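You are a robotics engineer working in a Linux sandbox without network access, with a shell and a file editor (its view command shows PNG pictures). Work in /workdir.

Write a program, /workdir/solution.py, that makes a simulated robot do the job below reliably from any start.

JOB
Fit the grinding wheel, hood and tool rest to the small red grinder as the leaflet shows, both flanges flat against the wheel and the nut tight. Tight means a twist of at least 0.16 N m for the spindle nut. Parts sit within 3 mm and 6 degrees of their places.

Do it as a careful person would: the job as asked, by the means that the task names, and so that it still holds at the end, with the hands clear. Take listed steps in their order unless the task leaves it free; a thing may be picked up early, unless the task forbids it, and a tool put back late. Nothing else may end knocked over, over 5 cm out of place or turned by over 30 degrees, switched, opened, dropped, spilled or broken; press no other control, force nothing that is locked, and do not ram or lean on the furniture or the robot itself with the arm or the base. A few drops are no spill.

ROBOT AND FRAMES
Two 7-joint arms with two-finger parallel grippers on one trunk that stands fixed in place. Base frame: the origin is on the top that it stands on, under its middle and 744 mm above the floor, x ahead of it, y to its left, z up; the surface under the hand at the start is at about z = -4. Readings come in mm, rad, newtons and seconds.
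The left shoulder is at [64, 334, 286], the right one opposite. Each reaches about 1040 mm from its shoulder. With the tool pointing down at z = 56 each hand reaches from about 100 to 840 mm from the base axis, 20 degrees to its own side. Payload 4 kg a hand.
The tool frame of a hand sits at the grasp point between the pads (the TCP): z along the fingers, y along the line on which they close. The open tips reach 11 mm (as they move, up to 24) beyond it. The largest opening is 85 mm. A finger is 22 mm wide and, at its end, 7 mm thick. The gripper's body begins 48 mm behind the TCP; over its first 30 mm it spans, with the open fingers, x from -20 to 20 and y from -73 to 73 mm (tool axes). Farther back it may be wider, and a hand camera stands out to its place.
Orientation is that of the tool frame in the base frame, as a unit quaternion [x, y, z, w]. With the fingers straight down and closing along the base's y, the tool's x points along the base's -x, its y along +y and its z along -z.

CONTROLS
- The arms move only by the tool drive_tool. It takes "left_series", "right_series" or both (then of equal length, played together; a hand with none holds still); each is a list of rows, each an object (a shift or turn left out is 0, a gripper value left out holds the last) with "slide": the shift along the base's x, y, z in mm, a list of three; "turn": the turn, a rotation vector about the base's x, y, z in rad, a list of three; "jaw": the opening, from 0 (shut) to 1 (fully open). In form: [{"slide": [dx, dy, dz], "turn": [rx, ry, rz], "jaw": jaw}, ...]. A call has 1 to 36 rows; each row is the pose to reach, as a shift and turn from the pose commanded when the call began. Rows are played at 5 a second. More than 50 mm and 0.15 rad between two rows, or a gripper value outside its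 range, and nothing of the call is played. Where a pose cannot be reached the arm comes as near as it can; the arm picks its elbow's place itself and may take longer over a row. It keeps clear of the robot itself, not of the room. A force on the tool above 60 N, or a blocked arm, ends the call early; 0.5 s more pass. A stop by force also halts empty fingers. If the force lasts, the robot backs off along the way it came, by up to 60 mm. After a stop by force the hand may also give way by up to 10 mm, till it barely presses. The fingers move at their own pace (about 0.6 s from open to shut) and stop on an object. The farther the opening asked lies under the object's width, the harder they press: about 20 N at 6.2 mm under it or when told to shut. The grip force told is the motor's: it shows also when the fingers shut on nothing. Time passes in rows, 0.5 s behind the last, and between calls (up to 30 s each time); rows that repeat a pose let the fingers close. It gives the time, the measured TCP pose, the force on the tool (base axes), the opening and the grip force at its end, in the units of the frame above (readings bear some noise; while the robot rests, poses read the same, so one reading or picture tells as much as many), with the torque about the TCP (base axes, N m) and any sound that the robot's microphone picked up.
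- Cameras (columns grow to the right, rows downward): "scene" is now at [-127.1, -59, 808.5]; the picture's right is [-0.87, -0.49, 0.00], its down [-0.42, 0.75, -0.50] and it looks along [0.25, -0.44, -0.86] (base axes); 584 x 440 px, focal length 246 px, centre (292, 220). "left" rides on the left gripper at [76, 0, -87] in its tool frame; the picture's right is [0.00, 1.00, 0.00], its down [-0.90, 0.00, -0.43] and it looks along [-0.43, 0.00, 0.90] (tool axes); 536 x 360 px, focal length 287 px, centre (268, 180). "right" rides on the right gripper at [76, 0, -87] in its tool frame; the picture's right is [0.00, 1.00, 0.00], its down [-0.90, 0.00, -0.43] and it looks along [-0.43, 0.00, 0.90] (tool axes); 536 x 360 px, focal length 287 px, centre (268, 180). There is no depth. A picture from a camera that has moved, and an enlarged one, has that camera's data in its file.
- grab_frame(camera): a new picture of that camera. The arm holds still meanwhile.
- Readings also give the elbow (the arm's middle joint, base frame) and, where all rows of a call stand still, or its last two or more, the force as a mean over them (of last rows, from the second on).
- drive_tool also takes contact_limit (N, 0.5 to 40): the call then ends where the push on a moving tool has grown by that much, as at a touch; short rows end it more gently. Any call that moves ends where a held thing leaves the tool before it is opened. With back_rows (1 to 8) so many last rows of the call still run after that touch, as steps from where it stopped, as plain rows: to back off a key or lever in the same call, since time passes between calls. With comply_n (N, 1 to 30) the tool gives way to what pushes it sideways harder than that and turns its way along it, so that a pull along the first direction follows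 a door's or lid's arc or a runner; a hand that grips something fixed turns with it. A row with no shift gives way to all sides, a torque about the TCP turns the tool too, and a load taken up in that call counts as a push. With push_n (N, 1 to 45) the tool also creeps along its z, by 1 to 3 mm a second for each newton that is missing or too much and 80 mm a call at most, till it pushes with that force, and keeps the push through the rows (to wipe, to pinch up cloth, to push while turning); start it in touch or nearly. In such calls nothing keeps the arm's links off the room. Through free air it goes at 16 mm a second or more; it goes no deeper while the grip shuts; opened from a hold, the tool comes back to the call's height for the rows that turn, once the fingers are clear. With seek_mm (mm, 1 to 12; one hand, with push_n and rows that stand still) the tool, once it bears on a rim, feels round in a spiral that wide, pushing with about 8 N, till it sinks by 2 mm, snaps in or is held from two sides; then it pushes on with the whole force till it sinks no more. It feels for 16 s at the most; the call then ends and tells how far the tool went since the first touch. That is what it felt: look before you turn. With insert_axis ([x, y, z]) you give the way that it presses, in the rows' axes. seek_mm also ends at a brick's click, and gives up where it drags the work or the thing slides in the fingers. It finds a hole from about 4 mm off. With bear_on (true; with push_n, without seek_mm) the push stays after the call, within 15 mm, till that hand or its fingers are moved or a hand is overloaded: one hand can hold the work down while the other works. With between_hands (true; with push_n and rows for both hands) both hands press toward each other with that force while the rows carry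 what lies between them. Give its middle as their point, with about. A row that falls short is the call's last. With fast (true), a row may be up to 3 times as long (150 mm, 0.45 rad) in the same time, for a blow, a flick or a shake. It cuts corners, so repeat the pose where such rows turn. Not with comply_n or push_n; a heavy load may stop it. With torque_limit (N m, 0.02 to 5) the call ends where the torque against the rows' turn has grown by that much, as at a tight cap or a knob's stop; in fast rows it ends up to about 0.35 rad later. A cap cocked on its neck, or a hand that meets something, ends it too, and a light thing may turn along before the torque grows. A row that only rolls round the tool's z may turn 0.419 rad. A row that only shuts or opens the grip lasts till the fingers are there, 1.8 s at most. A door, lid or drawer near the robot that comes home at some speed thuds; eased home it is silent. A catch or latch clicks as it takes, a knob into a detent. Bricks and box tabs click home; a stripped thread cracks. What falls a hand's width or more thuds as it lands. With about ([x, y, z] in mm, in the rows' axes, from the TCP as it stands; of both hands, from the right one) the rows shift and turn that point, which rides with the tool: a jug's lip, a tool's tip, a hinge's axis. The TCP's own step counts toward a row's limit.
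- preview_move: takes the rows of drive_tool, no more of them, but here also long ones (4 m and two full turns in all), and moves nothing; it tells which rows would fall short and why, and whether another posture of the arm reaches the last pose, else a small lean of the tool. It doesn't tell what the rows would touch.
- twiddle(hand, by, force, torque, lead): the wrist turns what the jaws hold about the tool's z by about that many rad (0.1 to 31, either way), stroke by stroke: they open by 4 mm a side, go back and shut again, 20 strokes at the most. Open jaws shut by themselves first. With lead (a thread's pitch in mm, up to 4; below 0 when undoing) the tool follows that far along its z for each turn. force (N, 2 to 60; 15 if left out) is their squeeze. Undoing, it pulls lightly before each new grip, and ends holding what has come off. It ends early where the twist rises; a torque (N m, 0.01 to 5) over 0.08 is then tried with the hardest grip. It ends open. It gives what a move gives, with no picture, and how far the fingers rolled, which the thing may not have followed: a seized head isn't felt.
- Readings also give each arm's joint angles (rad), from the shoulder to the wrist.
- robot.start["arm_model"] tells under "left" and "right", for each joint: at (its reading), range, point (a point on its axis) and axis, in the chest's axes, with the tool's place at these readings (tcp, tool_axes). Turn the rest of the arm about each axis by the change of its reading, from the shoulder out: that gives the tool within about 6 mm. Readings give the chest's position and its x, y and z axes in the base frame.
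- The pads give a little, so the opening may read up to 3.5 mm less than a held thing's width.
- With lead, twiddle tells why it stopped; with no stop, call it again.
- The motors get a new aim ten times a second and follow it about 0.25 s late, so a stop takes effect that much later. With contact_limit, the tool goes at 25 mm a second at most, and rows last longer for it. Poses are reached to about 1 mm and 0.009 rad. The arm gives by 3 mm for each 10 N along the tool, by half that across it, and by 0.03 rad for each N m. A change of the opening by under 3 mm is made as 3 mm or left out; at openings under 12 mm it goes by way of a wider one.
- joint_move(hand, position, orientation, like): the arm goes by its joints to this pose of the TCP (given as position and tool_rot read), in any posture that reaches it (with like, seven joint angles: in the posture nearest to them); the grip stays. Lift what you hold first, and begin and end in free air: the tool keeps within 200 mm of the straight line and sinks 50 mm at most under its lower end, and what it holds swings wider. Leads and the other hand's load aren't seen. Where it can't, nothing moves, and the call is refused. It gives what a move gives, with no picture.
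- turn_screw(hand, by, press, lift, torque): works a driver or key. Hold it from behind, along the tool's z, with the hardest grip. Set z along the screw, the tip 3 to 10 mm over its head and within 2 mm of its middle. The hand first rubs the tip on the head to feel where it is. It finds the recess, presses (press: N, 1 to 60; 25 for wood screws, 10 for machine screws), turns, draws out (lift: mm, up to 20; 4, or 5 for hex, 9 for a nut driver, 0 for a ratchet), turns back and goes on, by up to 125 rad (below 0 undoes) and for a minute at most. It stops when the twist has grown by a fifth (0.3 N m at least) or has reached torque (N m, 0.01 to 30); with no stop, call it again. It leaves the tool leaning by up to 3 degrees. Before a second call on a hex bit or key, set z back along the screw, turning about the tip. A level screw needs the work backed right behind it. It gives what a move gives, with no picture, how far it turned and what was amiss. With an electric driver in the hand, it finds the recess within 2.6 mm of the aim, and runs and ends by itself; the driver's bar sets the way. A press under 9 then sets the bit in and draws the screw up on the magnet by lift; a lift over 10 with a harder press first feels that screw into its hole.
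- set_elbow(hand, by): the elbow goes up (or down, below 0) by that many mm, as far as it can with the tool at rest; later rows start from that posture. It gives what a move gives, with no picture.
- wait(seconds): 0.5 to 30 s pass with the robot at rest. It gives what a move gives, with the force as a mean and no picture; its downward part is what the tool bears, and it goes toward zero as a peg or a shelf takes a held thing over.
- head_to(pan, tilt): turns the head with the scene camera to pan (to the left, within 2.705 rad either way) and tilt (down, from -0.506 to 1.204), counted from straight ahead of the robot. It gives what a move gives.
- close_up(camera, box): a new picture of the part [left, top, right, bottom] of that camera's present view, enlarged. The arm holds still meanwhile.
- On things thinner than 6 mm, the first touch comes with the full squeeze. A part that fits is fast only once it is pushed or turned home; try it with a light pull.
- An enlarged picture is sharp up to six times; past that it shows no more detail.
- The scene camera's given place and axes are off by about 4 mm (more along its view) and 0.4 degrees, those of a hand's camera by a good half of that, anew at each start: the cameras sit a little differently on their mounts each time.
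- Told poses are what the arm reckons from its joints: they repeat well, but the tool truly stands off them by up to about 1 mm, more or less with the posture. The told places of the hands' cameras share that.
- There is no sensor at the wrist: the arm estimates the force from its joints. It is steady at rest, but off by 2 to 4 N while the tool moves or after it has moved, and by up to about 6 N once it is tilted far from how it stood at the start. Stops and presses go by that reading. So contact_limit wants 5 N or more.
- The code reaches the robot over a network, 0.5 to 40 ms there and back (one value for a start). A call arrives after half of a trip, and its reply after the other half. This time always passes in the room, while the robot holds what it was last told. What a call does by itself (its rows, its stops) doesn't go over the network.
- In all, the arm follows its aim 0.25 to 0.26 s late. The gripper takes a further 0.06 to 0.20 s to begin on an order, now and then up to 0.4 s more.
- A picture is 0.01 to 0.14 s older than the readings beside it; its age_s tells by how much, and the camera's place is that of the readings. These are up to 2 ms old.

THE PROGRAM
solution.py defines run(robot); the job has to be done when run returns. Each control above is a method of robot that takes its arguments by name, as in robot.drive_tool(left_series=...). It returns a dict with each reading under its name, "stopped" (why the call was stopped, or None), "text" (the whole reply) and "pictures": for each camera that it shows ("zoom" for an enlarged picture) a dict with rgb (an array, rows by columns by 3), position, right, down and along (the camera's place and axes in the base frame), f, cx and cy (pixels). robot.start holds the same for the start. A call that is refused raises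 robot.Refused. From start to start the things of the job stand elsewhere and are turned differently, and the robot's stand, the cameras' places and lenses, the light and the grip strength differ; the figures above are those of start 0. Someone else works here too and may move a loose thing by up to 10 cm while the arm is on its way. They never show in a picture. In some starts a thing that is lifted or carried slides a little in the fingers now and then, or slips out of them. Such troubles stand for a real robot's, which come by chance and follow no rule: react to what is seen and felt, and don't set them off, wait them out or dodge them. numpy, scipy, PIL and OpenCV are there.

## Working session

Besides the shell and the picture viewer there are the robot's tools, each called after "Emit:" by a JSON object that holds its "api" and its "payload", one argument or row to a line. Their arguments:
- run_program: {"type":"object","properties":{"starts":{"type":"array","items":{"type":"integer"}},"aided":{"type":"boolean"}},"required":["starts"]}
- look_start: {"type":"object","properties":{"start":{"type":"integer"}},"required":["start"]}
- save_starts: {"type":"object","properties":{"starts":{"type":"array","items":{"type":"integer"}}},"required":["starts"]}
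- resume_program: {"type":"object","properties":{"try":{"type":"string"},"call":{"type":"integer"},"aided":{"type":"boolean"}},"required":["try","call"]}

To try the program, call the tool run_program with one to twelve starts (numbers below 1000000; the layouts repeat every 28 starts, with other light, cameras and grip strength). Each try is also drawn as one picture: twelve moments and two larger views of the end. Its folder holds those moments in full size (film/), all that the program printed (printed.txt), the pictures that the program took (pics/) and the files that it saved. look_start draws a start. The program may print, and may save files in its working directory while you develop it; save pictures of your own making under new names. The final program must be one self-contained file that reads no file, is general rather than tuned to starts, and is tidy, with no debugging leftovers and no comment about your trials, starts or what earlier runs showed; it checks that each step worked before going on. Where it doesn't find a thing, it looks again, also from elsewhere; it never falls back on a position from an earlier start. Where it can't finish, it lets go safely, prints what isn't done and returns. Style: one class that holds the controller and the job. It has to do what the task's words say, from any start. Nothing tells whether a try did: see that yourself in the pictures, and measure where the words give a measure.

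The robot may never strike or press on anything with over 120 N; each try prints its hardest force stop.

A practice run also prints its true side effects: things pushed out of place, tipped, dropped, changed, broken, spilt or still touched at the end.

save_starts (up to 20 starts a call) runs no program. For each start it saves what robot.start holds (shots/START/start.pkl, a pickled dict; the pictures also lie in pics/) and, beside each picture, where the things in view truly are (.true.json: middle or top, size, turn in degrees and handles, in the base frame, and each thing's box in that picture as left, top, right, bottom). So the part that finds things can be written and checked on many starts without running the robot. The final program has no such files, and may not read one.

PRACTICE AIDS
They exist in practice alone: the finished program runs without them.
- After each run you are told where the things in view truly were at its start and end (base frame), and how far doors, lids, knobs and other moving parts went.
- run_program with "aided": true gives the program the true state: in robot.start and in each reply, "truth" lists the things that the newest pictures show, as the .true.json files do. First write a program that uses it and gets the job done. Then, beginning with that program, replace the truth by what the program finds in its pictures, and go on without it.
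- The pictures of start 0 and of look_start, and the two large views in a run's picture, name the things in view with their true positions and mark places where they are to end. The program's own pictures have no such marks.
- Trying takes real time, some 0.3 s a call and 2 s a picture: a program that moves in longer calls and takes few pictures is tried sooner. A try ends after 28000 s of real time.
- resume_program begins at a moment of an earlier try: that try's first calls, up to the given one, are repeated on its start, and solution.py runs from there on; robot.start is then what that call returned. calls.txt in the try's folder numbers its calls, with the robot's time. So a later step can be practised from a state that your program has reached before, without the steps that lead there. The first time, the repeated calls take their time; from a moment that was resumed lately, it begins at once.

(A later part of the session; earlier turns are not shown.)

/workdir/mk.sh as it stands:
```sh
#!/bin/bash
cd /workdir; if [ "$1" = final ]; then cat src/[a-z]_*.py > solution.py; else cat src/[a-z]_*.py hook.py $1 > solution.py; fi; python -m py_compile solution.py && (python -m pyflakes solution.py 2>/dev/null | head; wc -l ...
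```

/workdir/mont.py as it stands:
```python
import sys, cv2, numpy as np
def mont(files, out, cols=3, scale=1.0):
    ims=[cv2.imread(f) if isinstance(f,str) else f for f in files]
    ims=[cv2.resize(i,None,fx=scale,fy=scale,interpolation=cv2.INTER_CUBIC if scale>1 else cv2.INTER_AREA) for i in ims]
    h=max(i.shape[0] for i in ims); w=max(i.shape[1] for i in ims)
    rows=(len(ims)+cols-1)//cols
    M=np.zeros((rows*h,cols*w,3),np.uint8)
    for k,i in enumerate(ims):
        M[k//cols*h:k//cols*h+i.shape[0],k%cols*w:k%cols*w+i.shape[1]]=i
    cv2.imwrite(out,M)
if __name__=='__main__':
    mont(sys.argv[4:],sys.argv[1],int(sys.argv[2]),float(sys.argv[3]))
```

Emit:
{"api": "run_program", "payload": {
  "starts": [112,113,114,115,116,117,118,119,120,121,122,123],
  "aided": false
}}

```text
start 112: the program ran to its end; ended at 852 s after 537 calls; force stops 0; side effects: none; picture: runs/037_start112/film.png
truly, at the start (base frame, mm): wheel flange middle [112.0, -633.0, 28.0], turned 147.0 degrees; grinding wheel middle [9.0, -794.0, 66.0], turned -33.0 degrees; wheel flange middle [60.0, -714.0, 28.0], turned -33.0 degrees; tool rest middle [340.0, -304.0, 24.0], turned 15.0 degrees; wheel hood middle [125.0, -164.0, 65.0], turned -79.0 degrees; spindle nut middle [38.0, -749.0, 21.0], turned -33.0 degrees; leaflet middle [504.0, -497.0, 126.0], turned -100.0 degrees; burnt clutch shoe middle [369.0, 4.0, 6.0], turned -88.0 degrees; burnt clutch shoe middle [375.0, 79.0, 6.0], turned -95.0 degrees
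truly, at the end (base frame, mm): spacer collar middle [221.0, -499.0, 92.0], turned -5.0 degrees; grinding wheel middle [220.0, -524.0, 91.0], turned -5.0 degrees; wheel flange middle [218.0, -537.0, 92.0], turned -5.0 degrees; tool rest middle [141.0, -517.0, 68.0], turned -94.0 degrees; wheel hood middle [240.0, -525.0, 99.0], turned -95.0 degrees; spindle nut middle [217.0, -548.0, 93.0], turned 175.0 degrees; leaflet middle [504.0, -497.0, 126.0], turned -100.0 degrees; wheel rack middle [69.0, -700.0, 11.0], turned -123.0 degrees; peg holder middle [194.0, -205.0, 12.0], turned -78.0 degrees
the tool rest is not where it should be

start 113: the program ran to its end; ended at 759 s after 486 calls; force stops 0; side effects: none; picture: runs/037_start113/film.png
truly, at the start (base frame, mm): spacer collar middle [314.0, -565.0, 18.0], turned 21.0 degrees; wheel flange middle [328.0, -602.0, 30.0], turned -159.0 degrees; reducing bush middle [344.0, -644.0, 16.0], turned 21.0 degrees; grinding wheel middle [395.0, -776.0, 66.0], turned 21.0 degrees; wheel flange middle [362.0, -690.0, 30.0], turned 21.0 degrees; tool rest middle [365.0, -175.0, 26.0], turned 89.0 degrees; wheel hood middle [181.0, -70.0, 66.0], turned -107.0 degrees; spindle nut middle [376.0, -728.0, 23.0], turned 21.0 degrees; wheel rack middle [356.0, -675.0, 13.0], turned -69.0 degrees; burnt clutch shoe middle [359.0, 77.0, 9.0], turned -76.0 degrees; burnt clutch shoe middle [351.0, 152.0, 9.0], turned -83.0 degrees
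truly, at the end (base frame, mm): spacer collar middle [316.0, -444.0, 92.0], turned 7.0 degrees; wheel flange middle [318.0, -455.0, 92.0], turned -172.0 degrees; grinding wheel middle [319.0, -467.0, 91.0], turned 8.0 degrees; tool rest middle [243.0, -477.0, 68.0], turned -83.0 degrees; wheel hood middle [339.0, -465.0, 99.0], turned -83.0 degrees; spindle nut middle [322.0, -490.0, 92.0], turned -173.0 degrees; leaflet middle [603.0, -391.0, 138.0], turned -92.0 degrees; wheel rack middle [356.0, -675.0, 13.0], turned -69.0 degrees; peg holder middle [221.0, -137.0, 14.0], turned -107.0 degrees

start 114: the program ran to its end; ended at 934 s after 635 calls; force stops 0; side effects: none; picture: runs/037_start114/film.png
truly, at the start (base frame, mm): spacer collar middle [265.0, -326.0, 18.0], turned 51.0 degrees; wheel flange middle [298.0, -352.0, 31.0], turned -129.0 degrees; reducing bush middle [334.0, -381.0, 17.0], turned 51.0 degrees; grinding wheel middle [449.0, -472.0, 68.0], turned 51.0 degrees; wheel flange middle [374.0, -413.0, 31.0], turned 51.0 degrees; tool rest middle [255.0, 76.0, 27.0], turned 19.0 degrees; wheel hood middle [8.0, 138.0, 68.0], turned -46.0 degrees; spindle nut middle [407.0, -439.0, 24.0], turned 51.0 degrees; leaflet middle [512.0, -132.0, 126.0], turned -55.0 degrees; wheel rack middle [361.0, -402.0, 13.0], turned -39.0 degrees
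truly, at the end (base frame, mm): spacer collar middle [245.0, -189.0, 95.0], turned 45.0 degrees; wheel flange middle [253.0, -197.0, 95.0], turned -135.0 degrees; grinding wheel middle [262.0, -206.0, 94.0], turned 45.0 degrees; tool rest middle [206.0, -263.0, 71.0], turned -45.0 degrees; wheel hood middle [276.0, -192.0, 102.0], turned -45.0 degrees; spindle nut middle [279.0, -224.0, 96.0], turned -135.0 degrees; leaflet middle [512.0, -132.0, 126.0], turned -55.0 degrees; wheel rack middle [361.0, -402.0, 13.0], turned -39.0 degrees

start 115: the program ran to its end; ended at 775 s after 502 calls; force stops 0; side effects: none; picture: runs/037_start115/film.png
truly, at the start (base frame, mm): wheel flange middle [95.0, -701.0, 28.0], turned -174.0 degrees; grinding wheel middle [116.0, -892.0, 66.0], turned 6.0 degrees; wheel flange middle [105.0, -797.0, 28.0], turned 6.0 degrees; tool rest middle [308.0, -410.0, 32.0], turned -10.0 degrees; wheel hood middle [263.0, -185.0, 65.0], turned -124.0 degrees; spindle nut middle [110.0, -839.0, 21.0], turned 6.0 degrees; leaflet middle [491.0, -712.0, 135.0], turned -76.0 degrees; burnt clutch shoe middle [362.0, -24.0, 6.0], turned -91.0 degrees; burnt clutch shoe middle [360.0, -99.0, 6.0], turned -84.0 degrees; relined clutch shoe middle [365.0, 50.0, 5.0], turned -104.0 degrees; leaflet middle [567.0, 207.0, 135.0], turned -91.0 degrees; knurled nut middle [376.0, 121.0, 2.0], turned -91.0 degrees; relined clutch shoe middle [217.0, -22.0, 5.0], turned -86.0 degrees; relined clutch shoe middle [216.0, -97.0, 5.0], turned -95.0 degrees
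truly, at the end (base frame, mm): spacer collar middle [242.0, -610.0, 93.0], turned -2.0 degrees; wheel flange middle [242.0, -622.0, 93.0], turned 178.0 degrees; grinding wheel middle [242.0, -635.0, 92.0], turned -2.0 degrees; tool rest middle [162.0, -632.0, 68.0], turned -91.0 degrees; wheel hood middle [262.0, -636.0, 100.0], turned -91.0 degrees; spindle nut middle [241.0, -659.0, 93.0], turned -1.0 degrees; leaflet middle [494.0, -727.0, 135.0], turned -76.0 degrees; wheel rack middle [103.0, -781.0, 11.0], turned -84.0 degrees; peg holder middle [283.0, -262.0, 12.0], turned -124.0 degrees
the tool rest is the wrong way round in the fingers

start 116: the program ran to its end; ended at 679 s after 457 calls; force stops 0; side effects: none; picture: runs/037_start116/film.png
truly, at the start (base frame, mm): spacer collar middle [168.0, 2.0, 22.0], turned 28.0 degrees; wheel flange middle [189.0, -37.0, 34.0], turned -152.0 degrees; reducing bush middle [212.0, -80.0, 20.0], turned 28.0 degrees; grinding wheel middle [284.0, -215.0, 74.0], turned 28.0 degrees; wheel flange middle [237.0, -127.0, 34.0], turned 28.0 degrees; tool rest middle [310.0, 497.0, 30.0], turned -51.0 degrees; wheel hood middle [359.0, 450.0, 74.0], turned -89.0 degrees; spindle nut middle [258.0, -165.0, 27.0], turned 28.0 degrees; leaflet middle [527.0, 67.0, 142.0], turned -81.0 degrees; peg holder middle [423.0, 394.0, 17.0], turned -89.0 degrees; burnt clutch shoe middle [385.0, 661.0, 10.0], turned -82.0 degrees; burnt clutch shoe middle [384.0, 736.0, 10.0], turned -89.0 degrees
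truly, at the end (base frame, mm): spacer collar middle [288.0, 141.0, 102.0], turned 1.0 degrees; grinding wheel middle [288.0, 116.0, 101.0], turned 1.0 degrees; wheel flange middle [288.0, 102.0, 102.0], turned 1.0 degrees; tool rest middle [205.0, 115.0, 76.0], turned -89.0 degrees; wheel hood middle [309.0, 116.0, 110.0], turned -89.0 degrees; spindle nut middle [289.0, 90.0, 103.0], turned -179.0 degrees; leaflet middle [527.0, 67.0, 142.0], turned -81.0 degrees; wheel rack middle [229.0, -111.0, 16.0], turned -62.0 degrees; peg holder middle [423.0, 394.0, 17.0], turned -89.0 degrees

start 117: the program ran to its end; ended at 903 s after 529 calls; force stops 0; side effects: none; picture: runs/037_start117/film.png
truly, at the start (base frame, mm): wheel flange middle [121.0, -780.0, 29.0], turned -167.0 degrees; grinding wheel middle [164.0, -966.0, 66.0], turned 13.0 degrees; wheel flange middle [143.0, -874.0, 29.0], turned 13.0 degrees; tool rest middle [227.0, -299.0, 25.0], turned -89.0 degrees; wheel hood middle [358.0, -194.0, 66.0], turned -81.0 degrees; spindle nut middle [152.0, -914.0, 22.0], turned 13.0 degrees; leaflet middle [498.0, -657.0, 122.0], turned -108.0 degrees; burnt clutch shoe middle [375.0, -69.0, 6.0], turned -80.0 degrees; burnt clutch shoe middle [371.0, 6.0, 6.0], turned -87.0 degrees; relined clutch shoe middle [231.0, -79.0, 6.0], turned -91.0 degrees; relined clutch shoe middle [368.0, 79.0, 6.0], turned -100.0 degrees; relined clutch shoe middle [226.0, -4.0, 6.0], turned -82.0 degrees; peg holder middle [424.0, -238.0, 13.0], turned -81.0 degrees; knurled nut middle [373.0, 151.0, 3.0], turned -87.0 degrees
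truly, at the end (base frame, mm): spacer collar middle [298.0, -588.0, 93.0], turned 3.0 degrees; wheel flange middle [299.0, -600.0, 93.0], turned -177.0 degrees; grinding wheel middle [300.0, -612.0, 92.0], turned 3.0 degrees; tool rest middle [221.0, -617.0, 69.0], turned -87.0 degrees; wheel hood middle [320.0, -611.0, 100.0], turned -87.0 degrees; spindle nut middle [301.0, -636.0, 93.0], turned -177.0 degrees; leaflet middle [498.0, -657.0, 122.0], turned -108.0 degrees; wheel rack middle [139.0, -858.0, 12.0], turned -77.0 degrees
joint_move was refused: it found no way there; nothing moved
the tool rest is not where it should be

start 118: the program ran to its end; ended at 701 s after 457 calls; force stops 0; side effects: none; picture: runs/037_start118/film.png
truly, at the start (base frame, mm): wheel flange middle [96.0, -747.0, 23.0], turned -161.0 degrees; grinding wheel middle [156.0, -920.0, 58.0], turned 19.0 degrees; wheel flange middle [126.0, -835.0, 23.0], turned 19.0 degrees; tool rest middle [334.0, -313.0, 19.0], turned -164.0 degrees; wheel hood middle [182.0, -250.0, 58.0], turned -73.0 degrees; burnt clutch shoe middle [365.0, -79.0, 1.0], turned 99.0 degrees; burnt clutch shoe middle [362.0, -1.0, 1.0], turned -88.0 degrees; leaflet middle [551.0, 242.0, 122.0], turned -88.0 degrees; relined clutch shoe middle [360.0, 72.0, 1.0], turned -101.0 degrees; leaflet middle [510.0, -690.0, 122.0], turned -85.0 degrees; knurled nut middle [366.0, 144.0, -2.0], turned -88.0 degrees
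truly, at the end (base frame, mm): spacer collar middle [281.0, -591.0, 83.0], turned 2.0 degrees; grinding wheel middle [282.0, -614.0, 83.0], turned 2.0 degrees; tool rest middle [207.0, -617.0, 60.0], turned -88.0 degrees; wheel hood middle [302.0, -613.0, 90.0], turned -88.0 degrees; spindle nut middle [283.0, -637.0, 84.0], turned -178.0 degrees; leaflet middle [510.0, -690.0, 122.0], turned -85.0 degrees; wheel rack middle [121.0, -819.0, 6.0], turned -71.0 degrees; peg holder middle [251.0, -282.0, 7.0], turned -73.0 degrees

start 119: the program ran to its end; ended at 699 s after 451 calls; force stops 0; side effects: none; picture: runs/037_start119/film.png
truly, at the start (base frame, mm): spacer collar middle [186.0, 3.0, 20.0], turned 18.0 degrees; wheel flange middle [198.0, -36.0, 32.0], turned -162.0 degrees; grinding wheel middle [256.0, -216.0, 69.0], turned 18.0 degrees; wheel flange middle [227.0, -127.0, 32.0], turned 18.0 degrees; tool rest middle [242.0, 381.0, 28.0], turned -167.0 degrees; wheel hood middle [305.0, 496.0, 68.0], turned -71.0 degrees; spindle nut middle [240.0, -166.0, 25.0], turned 18.0 degrees; leaflet middle [518.0, 66.0, 134.0], turned -87.0 degrees; wheel rack middle [222.0, -111.0, 15.0], turned -72.0 degrees; peg holder middle [378.0, 466.0, 16.0], turned -71.0 degrees; burnt clutch shoe middle [341.0, 633.0, 9.0], turned -83.0 degrees
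truly, at the end (base frame, mm): spacer collar middle [241.0, 119.0, 95.0], turned -180.0 degrees; grinding wheel middle [241.0, 96.0, 94.0], turned 0.0 degrees; tool rest middle [163.0, 95.0, 71.0], turned -90.0 degrees; wheel hood middle [261.0, 95.0, 102.0], turned -90.0 degrees; spindle nut middle [241.0, 72.0, 95.0], turned 0.0 degrees; leaflet middle [518.0, 66.0, 134.0], turned -87.0 degrees; wheel rack middle [222.0, -111.0, 15.0], turned -72.0 degrees

start 120: the program ran to its end; ended at 742 s after 466 calls; force stops 0; side effects: none; picture: runs/037_start120/film.png
truly, at the start (base frame, mm): spacer collar middle [278.0, -172.0, 12.0], turned -20.0 degrees; wheel flange middle [264.0, -210.0, 24.0], turned 160.0 degrees; reducing bush middle [248.0, -253.0, 10.0], turned -20.0 degrees; grinding wheel middle [199.0, -390.0, 61.0], turned -20.0 degrees; wheel flange middle [231.0, -301.0, 24.0], turned -20.0 degrees; tool rest middle [282.0, 304.0, 30.0], turned 147.0 degrees; wheel hood middle [256.0, 396.0, 61.0], turned -131.0 degrees; spindle nut middle [217.0, -340.0, 17.0], turned -20.0 degrees; leaflet middle [520.0, 21.0, 121.0], turned -87.0 degrees; wheel rack middle [237.0, -285.0, 7.0], turned -110.0 degrees
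truly, at the end (base frame, mm): spacer collar middle [219.0, 28.0, 88.0], turned 175.0 degrees; grinding wheel middle [216.0, 4.0, 87.0], turned -5.0 degrees; tool rest middle [138.0, 11.0, 64.0], turned -95.0 degrees; wheel hood middle [236.0, 2.0, 95.0], turned -95.0 degrees; spindle nut middle [214.0, -20.0, 88.0], turned 175.0 degrees; leaflet middle [520.0, 21.0, 121.0], turned -87.0 degrees; wheel rack middle [237.0, -285.0, 7.0], turned -110.0 degrees; peg holder middle [267.0, 317.0, 8.0], turned -131.0 degrees

start 121: the program ran to its end; ended at 829 s after 585 calls; force stops 0; side effects: none; picture: runs/037_start121/film.png
truly, at the start (base frame, mm): wheel flange middle [189.0, -35.0, 27.0], turned 152.0 degrees; grinding wheel middle [103.0, -200.0, 63.0], turned -28.0 degrees; wheel flange middle [145.0, -119.0, 27.0], turned -28.0 degrees; tool rest middle [566.0, 298.0, 23.0], turned 112.0 degrees; wheel hood middle [499.0, 482.0, 63.0], turned -159.0 degrees; spindle nut middle [127.0, -154.0, 20.0], turned -28.0 degrees; leaflet middle [547.0, 23.0, 118.0], turned -122.0 degrees; peg holder middle [471.0, 409.0, 11.0], turned -159.0 degrees; wheel rack middle [153.0, -104.0, 10.0], turned -118.0 degrees
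truly, at the end (base frame, mm): spacer collar middle [292.0, 135.0, 89.0], turned -40.0 degrees; grinding wheel middle [277.0, 117.0, 88.0], turned -40.0 degrees; wheel flange middle [269.0, 107.0, 89.0], turned -40.0 degrees; tool rest middle [218.0, 167.0, 65.0], turned -131.0 degrees; wheel hood middle [292.0, 104.0, 96.0], turned -131.0 degrees; spindle nut middle [261.0, 99.0, 90.0], turned 139.0 degrees; leaflet middle [547.0, 23.0, 118.0], turned -122.0 degrees; wheel rack middle [153.0, -104.0, 10.0], turned -118.0 degrees; peg holder middle [471.0, 409.0, 11.0], turned -159.0 degrees

start 122: the program ran to its end; ended at 991 s after 616 calls; force stops 0; side effects: none; picture: runs/037_start122/film.png
truly, at the start (base frame, mm): spacer collar middle [311.0, -619.0, 19.0], turned -31.0 degrees; wheel flange middle [290.0, -654.0, 31.0], turned 149.0 degrees; reducing bush middle [267.0, -693.0, 17.0], turned -31.0 degrees; grinding wheel middle [194.0, -816.0, 67.0], turned -31.0 degrees; wheel flange middle [242.0, -736.0, 31.0], turned -31.0 degrees; tool rest middle [188.0, -97.0, 36.0], turned -151.0 degrees; wheel hood middle [180.0, -33.0, 67.0], turned -109.0 degrees; spindle nut middle [221.0, -771.0, 24.0], turned -31.0 degrees; burnt clutch shoe middle [363.0, 90.0, 8.0], turned -87.0 degrees; wheel rack middle [250.0, -722.0, 14.0], turned -121.0 degrees; burnt clutch shoe middle [369.0, 165.0, 8.0], turned -94.0 degrees
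truly, at the end (base frame, mm): spacer collar middle [226.0, -415.0, 94.0], turned -4.0 degrees; wheel flange middle [225.0, -426.0, 94.0], turned 175.0 degrees; grinding wheel middle [224.0, -439.0, 93.0], turned -3.0 degrees; tool rest middle [146.0, -433.0, 70.0], turned -94.0 degrees; wheel hood middle [244.0, -440.0, 100.0], turned -94.0 degrees; spindle nut middle [223.0, -462.0, 94.0], turned -4.0 degrees; leaflet middle [496.0, -389.0, 121.0], turned -95.0 degrees; peg holder middle [218.0, -102.0, 15.0], turned -109.0 degrees; wheel rack middle [250.0, -722.0, 14.0], turned -121.0 degrees
the inner flange has slipped
the inner flange has slipped
the inner flange has slipped
the wheel has slipped
the wheel has slipped

start 123: the program ran to its end; ended at 1136 s after 723 calls; force stops 0; side effects: none; picture: runs/037_start123/film.png
truly, at the start (base frame, mm): spacer collar middle [236.0, -33.0, 12.0], turned -9.0 degrees; wheel flange middle [230.0, -74.0, 24.0], turned 171.0 degrees; reducing bush middle [223.0, -119.0, 11.0], turned -9.0 degrees; grinding wheel middle [201.0, -262.0, 61.0], turned -9.0 degrees; wheel flange middle [215.0, -169.0, 24.0], turned -9.0 degrees; tool rest middle [326.0, 397.0, 20.0], turned -29.0 degrees; wheel hood middle [184.0, 452.0, 61.0], turned -125.0 degrees; spindle nut middle [209.0, -209.0, 18.0], turned -9.0 degrees; leaflet middle [539.0, 83.0, 129.0], turned -93.0 degrees; peg holder middle [202.0, 375.0, 8.0], turned -125.0 degrees
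truly, at the end (base frame, mm): spacer collar middle [261.0, 65.0, 88.0], turned -4.0 degrees; grinding wheel middle [259.0, 41.0, 87.0], turned -4.0 degrees; wheel flange middle [258.0, 28.0, 88.0], turned 177.0 degrees; tool rest middle [180.0, 47.0, 64.0], turned -94.0 degrees; wheel hood middle [279.0, 40.0, 95.0], turned -94.0 degrees; spindle nut middle [257.0, 17.0, 88.0], turned -4.0 degrees; leaflet middle [563.0, 87.0, 129.0], turned -85.0 degrees; wheel rack middle [216.0, -159.0, 7.0], turned -99.0 degrees; peg holder middle [202.0, 375.0, 8.0], turned -125.0 degrees
the wheel has slipped
the wheel has slipped
the wheel has slipped
the wheel has slipped
the wheel has slipped
the wheel has slipped
the outer flange has slipped
the outer flange has slipped
the nut is not where it should be
the tool rest has slipped
```

```bash
cd /workdir && ls runs/037_start123/pics | grep png | tr '\n' ' ' | cut -c1-3000; echo; ls runs/036_start100/pics | grep png | tail -50 | tr '\n' ' '; cat ov.py
```

```text
000_left.png 000_right.png 000_scene.png 002_zoom.png 004_right.png 008_zoom.png 010_left.png 014_scene.png 015_zoom.png 016_zoom.png 017_zoom.png 018_zoom.png 019_zoom.png 021_scene.png 022_zoom.png 023_zoom.png 024_zoom.png 031_right.png 032_zoom.png 037_right.png 038_zoom.png 042_right.png 043_zoom.png 049_right.png 050_zoom.png 062_right.png 063_zoom.png 065_zoom.png 077_left.png 078_zoom.png 083_left.png 084_zoom.png 086_zoom.png 087_zoom.png 088_zoom.png 090_zoom.png 091_zoom.png 096_left.png 097_zoom.png 102_left.png 103_zoom.png 108_zoom.png 110_zoom.png 119_left.png 120_zoom.png 130_zoom.png 134_zoom.png 137_zoom.png 145_left.png 146_zoom.png 156_zoom.png 160_zoom.png 162_zoom.png 171_left.png 172_zoom.png 181_zoom.png 185_zoom.png 187_zoom.png 202_left.png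 203_zoom.png 204_zoom.png 205_zoom.png 206_zoom.png 207_zoom.png 208_zoom.png 213_left.png 214_zoom.png 218_zoom.png 220_zoom.png 233_left.png 234_zoom.png 235_zoom.png 236_zoom.png 241_left.png 242_zoom.png 246_zoom.png 248_zoom.png 261_left.png 262_zoom.png 263_zoom.png 264_zoom.png 265_zoom.png 270_left.png 271_zoom.png 275_zoom.png 277_zoom.png 291_left.png 292_zoom.png 293_zoom.png 298_left.png 299_zoom.png 303_zoom.png 305_zoom.png 322_zoom.png 324_zoom.png 333_left.png 334_zoom.png 343_zoom.png 348_zoom.png 350_zoom.png 362_left.png 363_zoom.png 364_zoom.png 366_zoom.png 367_zoom.png 371_left.png 372_zoom.png 376_zoom.png 378_zoom.png 396_zoom.png 398_zoom.png 406_left.png 407_zoom.png 416_zoom.png 420_zoom.png 427_left.png 428_zoom.png 429_zoom.png 433_left.png 434_zoom.png 435_zoom.png 436_zoom.png 437_zoom.png 438_zoom.png 439_zoom.png 443_left.png 444_zoom.png 449_zoom.png 451_zoom.png 459_left.png 460_zoom.png 474_left.png 476_zoom.png 489_zoom.png 503_zoom.png 516_zoom.png 530_zoom.png 544_zoom.png 557_zoom.png 571_zoom.png 584_zoom.png 598_zoom.png 615_zoom.png 629_zoom.png 646_zoom.png 668_zoom.png 671_zoom.png 675_zoom.png 677_zoom.png 685_left.png 686_zoom.png 694_zoom.png 699_zoom.png 701_zoom.png 715_left.png 716_zoom.png 717_zoom.png 718_zoom.png 719_zoom.png 720_zoom.png 721_zoom.png 725_left.png 726_zoom.png 731_zoom.png 733_zoom.png 751_zoom.png 753_zoom.png 763_left.png 764_zoom.png 772_zoom.png 776_left.png 778_zoom.png 

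349_zoom.png 359_zoom.png 361_zoom.png 374_left.png 375_zoom.png 376_zoom.png 380_left.png 381_zoom.png 385_zoom.png 387_zoom.png 405_zoom.png 407_zoom.png 415_left.png 416_zoom.png 424_zoom.png 428_zoom.png 431_zoom.png 439_left.png 440_zoom.png 453_left.png 455_zoom.png 469_zoom.png 483_zoom.png 496_zoom.png 510_zoom.png 523_zoom.png 537_zoom.png 550_zoom.png 564_zoom.png 577_zoom.png 591_zoom.png 604_zoom.png 618_zoom.png 635_zoom.png 657_zoom.png 674_zoom.png 696_zoom.png 699_zoom.png 703_zoom.png 705_zoom.png 714_left.png 715_zoom.png 723_zoom.png 727_zoom.png 729_zoom.png 738_left.png 739_zoom.png 747_zoom.png 751_left.png 753_zoom.png import pickle,sys,glob,cv2,numpy as np
from mont import mont
# ov.py RUN:START:n,n,n ...
ims=[]
for a in sys.argv[1:]:
    r,s,ns=a.split(':'); d=f'runs/{int(r):03d}_start{s}'
    for n in ns.split(','):
        if n[0]=='p':
            rec=pickle.load(open(d+'/rec.pkl','rb'))[1]; k=sum(1 for c in rec[:int(n[1:])] if c[2].get('pictures'))
        f=glob.glob(sorted(glob.glob(d+'/pics/*.png'),key=lambda p:int(p.split('/')[-1].split('_')[0]))[k-1-sum(1 for c in rec if c[2].get('pictures'))] if n[0]=='p' else f'{d}/film/{int(n[1:]):02d}_*' if n[0]=='f' else f'{d}/o{int(n):03d}_*')[0]; im=cv2.imread(f)
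        parts=[cv2.resize(im,(536,360))] if n[0] in 'pf' else np.split(im,im.shape[1]//536,1)
        for p in parts:
            p=p.copy(); cv2.putText(p,f'{s}:{n}',(3,14),0,.5,(0,255,255)); ims.append(p)
mont(ims,'tmp/m.png',min(3,len(ims)) if len(ims)!=4 else 2,1)
```

```bash
cd /workdir && cat > pv.py <<'E'
import sys,glob,cv2
from mont import mont
# pv.py RUN:START:n,n : pictures by their file number
ims=[]
for a in sys.argv[1:]:
    r,s,ns=a.split(':'); d=f'runs/{int(r):03d}_start{s}'
    for n in ns.split(','):
        f=glob.glob(f'{d}/film/{int(n[1:]):02d}_*' if n[0]=='f' else f'{d}/pics/{int(n):03d}_*.png')[0]
        p=cv2.resize(cv2.imread(f),(536,360)); cv2.putText(p,f'{s}:{n}',(3,14),0,.5,(0,255,255)); ims.append(p)
mont(ims,'tmp/m.png',min(3,len(ims)) if len(ims)!=4 else 2,1)
E
python pv.py 37:123:416,646,668 36:100:424,674,696
```

```text
(no output)
```

View /workdir/tmp/m.png

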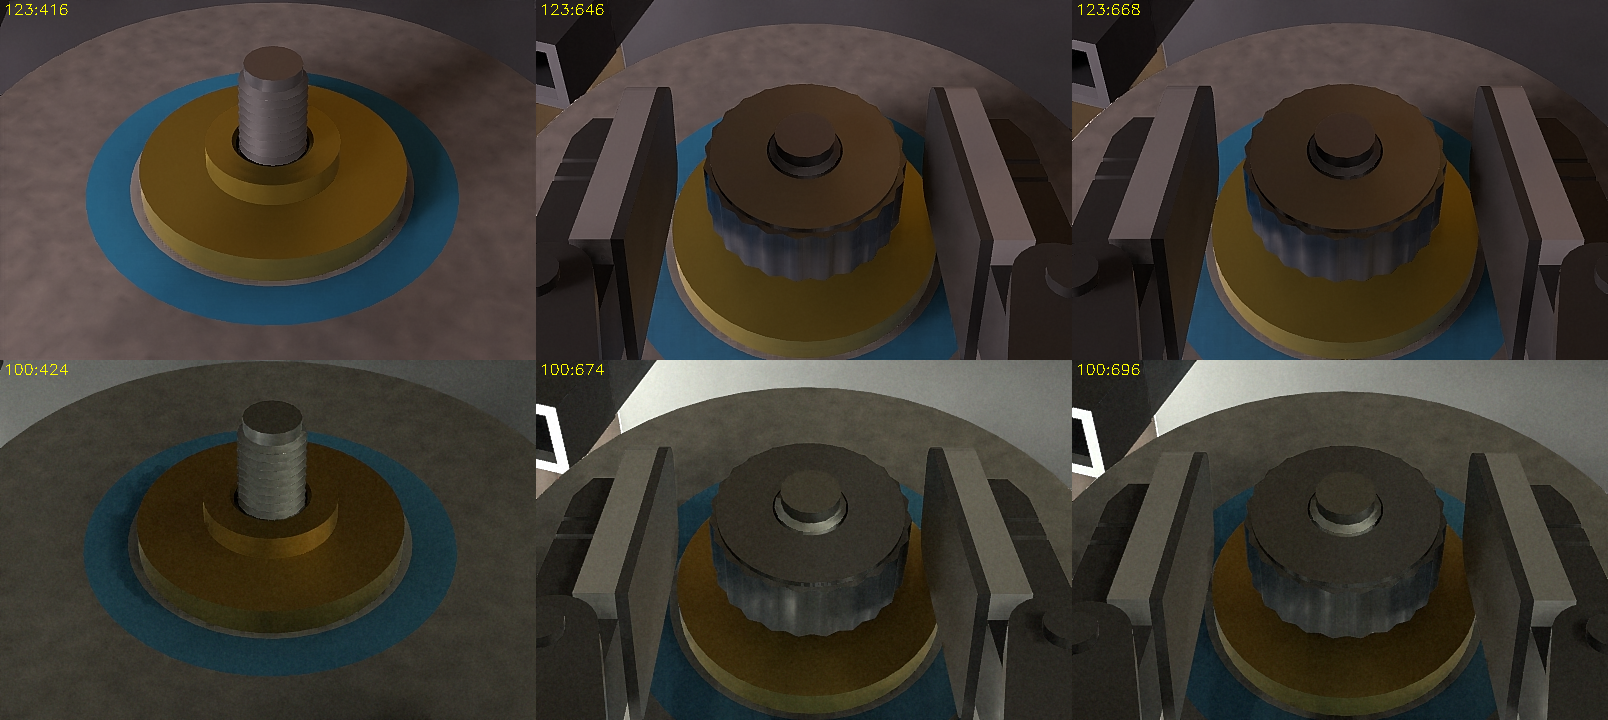

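```bash
cd /workdir && python pv.py 37:115:f1,f3,f5,f7,f9,f11 37:123:f1,f3,f5,f6,f7,f11 && python -c "
import cv2; im=cv2.imread('tmp/m.png'); cv2.imwrite('tmp/m.png',cv2.resize(im,None,fx=.85,fy=.85,interpolation=cv2.INTER_AREA))"; cat tr.py | head -20; cat rc.py
```

```text
import pickle,sys
r,s,a,b=map(int,sys.argv[1:5]); st,rec=pickle.load(open(f'runs/{r:03d}_start{s}/rec.pkl','rb')); last=None
for i in range(a,b+1):
    v=[([int(x) for x in t['centre']],int(t['yaw']),t['tilt']) for t in rec[i-1][2].get('truth',[]) if sys.argv[5] in t['name']]
    if v!=last: print(i,*v)
    last=v
import sys,pickle,numpy as np
np.set_printoptions(suppress=True,precision=1)
r,s,a,b=map(int,sys.argv[1:5]); st,rec=pickle.load(open(f'runs/{r:03d}_start{s}/rec.pkl','rb')); h='right'
for i,(c,k,R) in enumerate(rec,1):
    for hh in('left','right'):
        if hh+'_series' in k or k.get('hand')==hh: h=hh
    if a<=i<=b and h+'_position' in R and c not in('close_up','grab_frame'):
        rows=k.get(h+'_series',[]); ex=[l for l in R['text'].split('\n') if not l.startswith(('left','right','chest','head','time'))]
        print(i,c[:5],len(rows),rows[-1].get('jaw','') if rows else '','t%.1f'%R['time_s'],np.array(R[h+'_position']),'F',np.array(R[h+'_contact_force']),'w',R[h+'_gripper_width'],'g',R[h+'_finger_force'],ex or '')
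```

View /workdir/tmp/m.png

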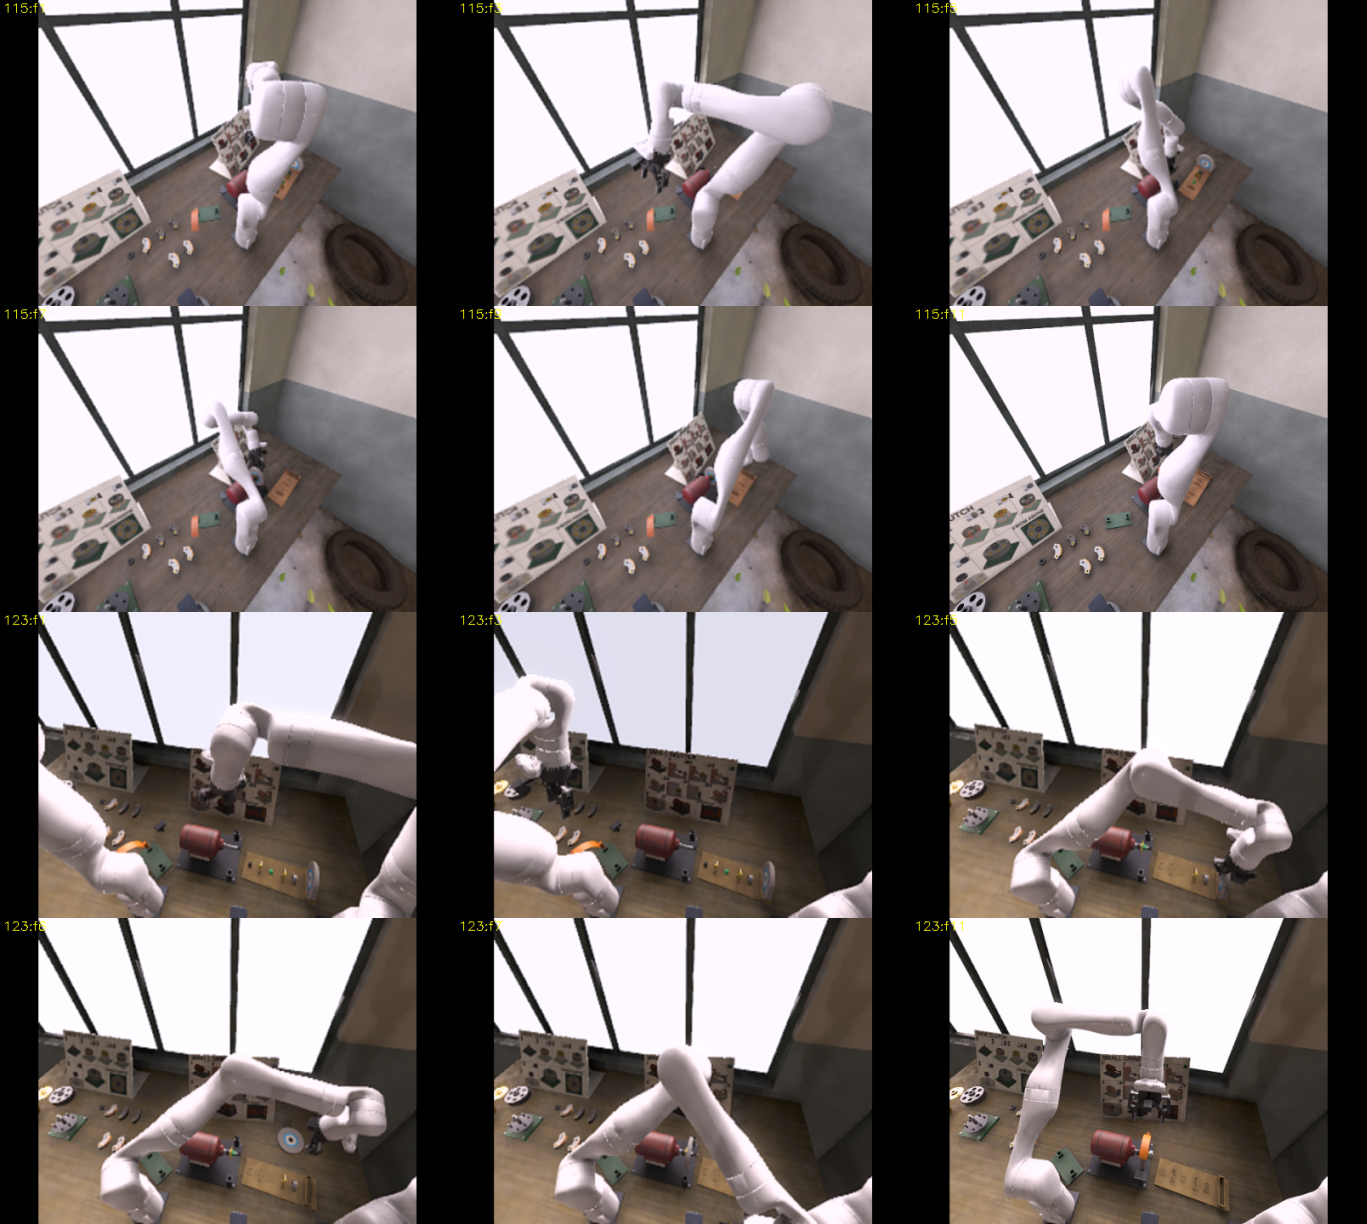

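```bash
cd /workdir && ./mk.sh
```

```text
1815 solution.py
```

Emit:
{"api": "run_program", "payload": {
  "starts": [101,110,114,115,117,121],
  "aided": true
}}

```text
start 101: the program ran to its end; ended at 727 s after 502 calls; force stops 0; side effects: none; picture: runs/038_start101/film.png
truly, at the start (base frame, mm): spacer collar middle [234.0, 40.0, 15.0], turned -32.0 degrees; wheel flange middle [211.0, 5.0, 27.0], turned 148.0 degrees; reducing bush middle [186.0, -34.0, 13.0], turned -32.0 degrees; grinding wheel middle [107.0, -159.0, 65.0], turned -32.0 degrees; wheel flange middle [158.0, -78.0, 27.0], turned -32.0 degrees; tool rest middle [518.0, 294.0, 23.0], turned -59.0 degrees; wheel hood middle [413.0, 545.0, 65.0], turned -117.0 degrees; spindle nut middle [136.0, -113.0, 20.0], turned -32.0 degrees; leaflet middle [457.0, -86.0, 131.0], turned -131.0 degrees; peg holder middle [442.0, 470.0, 11.0], turned -117.0 degrees; relined clutch shoe middle [575.0, 596.0, 4.0], turned -136.0 degrees; wheel rack middle [168.0, -63.0, 10.0], turned -122.0 degrees
truly, at the end (base frame, mm): spacer collar middle [263.0, 186.0, 92.0], turned -42.0 degrees; grinding wheel middle [247.0, 168.0, 91.0], turned -42.0 degrees; wheel flange middle [238.0, 158.0, 92.0], turned -42.0 degrees; tool rest middle [186.0, 221.0, 67.0], turned -132.0 degrees; wheel hood middle [262.0, 154.0, 99.0], turned -132.0 degrees; spindle nut middle [230.0, 150.0, 92.0], turned 138.0 degrees; wheel rack middle [168.0, -63.0, 10.0], turned -122.0 degrees; leaflet middle [457.0, -86.0, 131.0], turned -131.0 degrees

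start 110: the program ran to its end; ended at 675 s after 450 calls; force stops 0; side effects: none; picture: runs/038_start110/film.png
truly, at the start (base frame, mm): wheel flange middle [231.0, -32.0, 30.0], turned 175.0 degrees; grinding wheel middle [214.0, -219.0, 67.0], turned -5.0 degrees; wheel flange middle [223.0, -126.0, 30.0], turned -5.0 degrees; tool rest middle [261.0, 415.0, 26.0], turned 12.0 degrees; spindle nut middle [219.0, -167.0, 23.0], turned -5.0 degrees; leaflet middle [526.0, 50.0, 122.0], turned -87.0 degrees; wheel rack middle [224.0, -110.0, 13.0], turned -95.0 degrees; peg holder middle [249.0, 536.0, 14.0], turned -60.0 degrees; burnt clutch shoe middle [362.0, 670.0, 8.0], turned -86.0 degrees
truly, at the end (base frame, mm): spacer collar middle [230.0, 164.0, 93.0], turned -3.0 degrees; grinding wheel middle [229.0, 140.0, 92.0], turned -2.0 degrees; wheel flange middle [229.0, 128.0, 93.0], turned -3.0 degrees; tool rest middle [151.0, 144.0, 69.0], turned -93.0 degrees; wheel hood middle [249.0, 139.0, 100.0], turned -93.0 degrees; spindle nut middle [228.0, 117.0, 93.0], turned 177.0 degrees; leaflet middle [526.0, 50.0, 122.0], turned -87.0 degrees; wheel rack middle [224.0, -110.0, 13.0], turned -95.0 degrees; peg holder middle [249.0, 536.0, 14.0], turned -60.0 degrees

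start 114: the program ran to its end; ended at 836 s after 573 calls; force stops 0; side effects: none; picture: runs/038_start114/film.png
truly, at the start (base frame, mm): spacer collar middle [265.0, -326.0, 18.0], turned 51.0 degrees; wheel flange middle [298.0, -352.0, 31.0], turned -129.0 degrees; reducing bush middle [334.0, -381.0, 17.0], turned 51.0 degrees; grinding wheel middle [449.0, -472.0, 68.0], turned 51.0 degrees; wheel flange middle [374.0, -413.0, 31.0], turned 51.0 degrees; tool rest middle [255.0, 76.0, 27.0], turned 19.0 degrees; wheel hood middle [8.0, 138.0, 68.0], turned -46.0 degrees; spindle nut middle [407.0, -439.0, 24.0], turned 51.0 degrees; leaflet middle [512.0, -132.0, 126.0], turned -55.0 degrees; wheel rack middle [361.0, -402.0, 13.0], turned -39.0 degrees
truly, at the end (base frame, mm): spacer collar middle [245.0, -189.0, 95.0], turned 45.0 degrees; wheel flange middle [253.0, -197.0, 95.0], turned -135.0 degrees; grinding wheel middle [262.0, -206.0, 95.0], turned 45.0 degrees; tool rest middle [206.0, -263.0, 71.0], turned -45.0 degrees; wheel hood middle [276.0, -192.0, 102.0], turned -45.0 degrees; spindle nut middle [279.0, -224.0, 96.0], turned -135.0 degrees; leaflet middle [512.0, -132.0, 126.0], turned -55.0 degrees; wheel rack middle [361.0, -402.0, 13.0], turned -39.0 degrees

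start 115: the program ran to its end; ended at 848 s after 566 calls; force stops 0; side effects: none; picture: runs/038_start115/film.png
truly, at the start (base frame, mm): wheel flange middle [95.0, -701.0, 28.0], turned -174.0 degrees; grinding wheel middle [116.0, -892.0, 66.0], turned 6.0 degrees; wheel flange middle [105.0, -797.0, 28.0], turned 6.0 degrees; tool rest middle [308.0, -410.0, 32.0], turned -10.0 degrees; wheel hood middle [263.0, -185.0, 65.0], turned -124.0 degrees; spindle nut middle [110.0, -839.0, 21.0], turned 6.0 degrees; leaflet middle [491.0, -712.0, 135.0], turned -76.0 degrees; burnt clutch shoe middle [362.0, -24.0, 6.0], turned -91.0 degrees; burnt clutch shoe middle [360.0, -99.0, 6.0], turned -84.0 degrees; relined clutch shoe middle [365.0, 50.0, 5.0], turned -104.0 degrees; leaflet middle [567.0, 207.0, 135.0], turned -91.0 degrees; knurled nut middle [376.0, 121.0, 2.0], turned -91.0 degrees; relined clutch shoe middle [217.0, -22.0, 5.0], turned -86.0 degrees; relined clutch shoe middle [216.0, -97.0, 5.0], turned -95.0 degrees
truly, at the end (base frame, mm): spacer collar middle [242.0, -610.0, 93.0], turned -1.0 degrees; grinding wheel middle [242.0, -634.0, 92.0], turned -2.0 degrees; tool rest middle [162.0, -633.0, 68.0], turned -92.0 degrees; wheel hood middle [262.0, -635.0, 100.0], turned -91.0 degrees; spindle nut middle [241.0, -659.0, 93.0], turned -1.0 degrees; leaflet middle [493.0, -725.0, 135.0], turned -76.0 degrees; wheel rack middle [103.0, -780.0, 11.0], turned -84.0 degrees; peg holder middle [283.0, -262.0, 12.0], turned -124.0 degrees
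the tool rest is the wrong way round in the fingers

start 117: the program ran to its end; ended at 745 s after 475 calls; force stops 0; side effects: none; picture: runs/038_start117/film.png
truly, at the start (base frame, mm): wheel flange middle [121.0, -780.0, 29.0], turned -167.0 degrees; grinding wheel middle [164.0, -966.0, 66.0], turned 13.0 degrees; wheel flange middle [143.0, -874.0, 29.0], turned 13.0 degrees; tool rest middle [227.0, -299.0, 25.0], turned -89.0 degrees; wheel hood middle [358.0, -194.0, 66.0], turned -81.0 degrees; spindle nut middle [152.0, -914.0, 22.0], turned 13.0 degrees; leaflet middle [498.0, -657.0, 122.0], turned -108.0 degrees; burnt clutch shoe middle [375.0, -69.0, 6.0], turned -80.0 degrees; burnt clutch shoe middle [371.0, 6.0, 6.0], turned -87.0 degrees; relined clutch shoe middle [231.0, -79.0, 6.0], turned -91.0 degrees; relined clutch shoe middle [368.0, 79.0, 6.0], turned -100.0 degrees; relined clutch shoe middle [226.0, -4.0, 6.0], turned -82.0 degrees; peg holder middle [424.0, -238.0, 13.0], turned -81.0 degrees; knurled nut middle [373.0, 151.0, 3.0], turned -87.0 degrees
truly, at the end (base frame, mm): spacer collar middle [298.0, -588.0, 93.0], turned 3.0 degrees; wheel flange middle [299.0, -600.0, 93.0], turned -177.0 degrees; grinding wheel middle [300.0, -612.0, 92.0], turned 3.0 degrees; tool rest middle [221.0, -617.0, 69.0], turned -87.0 degrees; wheel hood middle [320.0, -611.0, 100.0], turned -87.0 degrees; spindle nut middle [301.0, -636.0, 93.0], turned -177.0 degrees; leaflet middle [498.0, -657.0, 122.0], turned -108.0 degrees; wheel rack middle [139.0, -858.0, 12.0], turned -77.0 degrees
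joint_move was refused: it found no way there; nothing moved

start 121: the program ran to its end; ended at 1439 s after 872 calls; force stops 0; side effects: none; picture: runs/038_start121/film.png
truly, at the start (base frame, mm): wheel flange middle [189.0, -35.0, 27.0], turned 152.0 degrees; grinding wheel middle [103.0, -200.0, 63.0], turned -28.0 degrees; wheel flange middle [145.0, -119.0, 27.0], turned -28.0 degrees; tool rest middle [566.0, 298.0, 23.0], turned 112.0 degrees; wheel hood middle [499.0, 482.0, 63.0], turned -159.0 degrees; spindle nut middle [127.0, -154.0, 20.0], turned -28.0 degrees; leaflet middle [547.0, 23.0, 118.0], turned -122.0 degrees; peg holder middle [471.0, 409.0, 11.0], turned -159.0 degrees; wheel rack middle [153.0, -104.0, 10.0], turned -118.0 degrees
truly, at the end (base frame, mm): spacer collar middle [292.0, 135.0, 89.0], turned -41.0 degrees; grinding wheel middle [277.0, 117.0, 88.0], turned -41.0 degrees; wheel flange middle [268.0, 107.0, 89.0], turned -41.0 degrees; tool rest middle [218.0, 167.0, 65.0], turned -131.0 degrees; wheel hood middle [291.0, 104.0, 96.0], turned -131.0 degrees; spindle nut middle [261.0, 99.0, 90.0], turned 139.0 degrees; wheel rack middle [153.0, -104.0, 10.0], turned -118.0 degrees; leaflet middle [547.0, 23.0, 118.0], turned -122.0 degrees; peg holder middle [471.0, 409.0, 11.0], turned -159.0 degrees
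the outer flange has slipped
the tool rest has slipped
the tool rest has slipped
the tool rest has slipped
the fingers do not get round the tool rest
the tool rest is the wrong way round in the fingers
the tool rest has slipped
the tool rest has slipped
```

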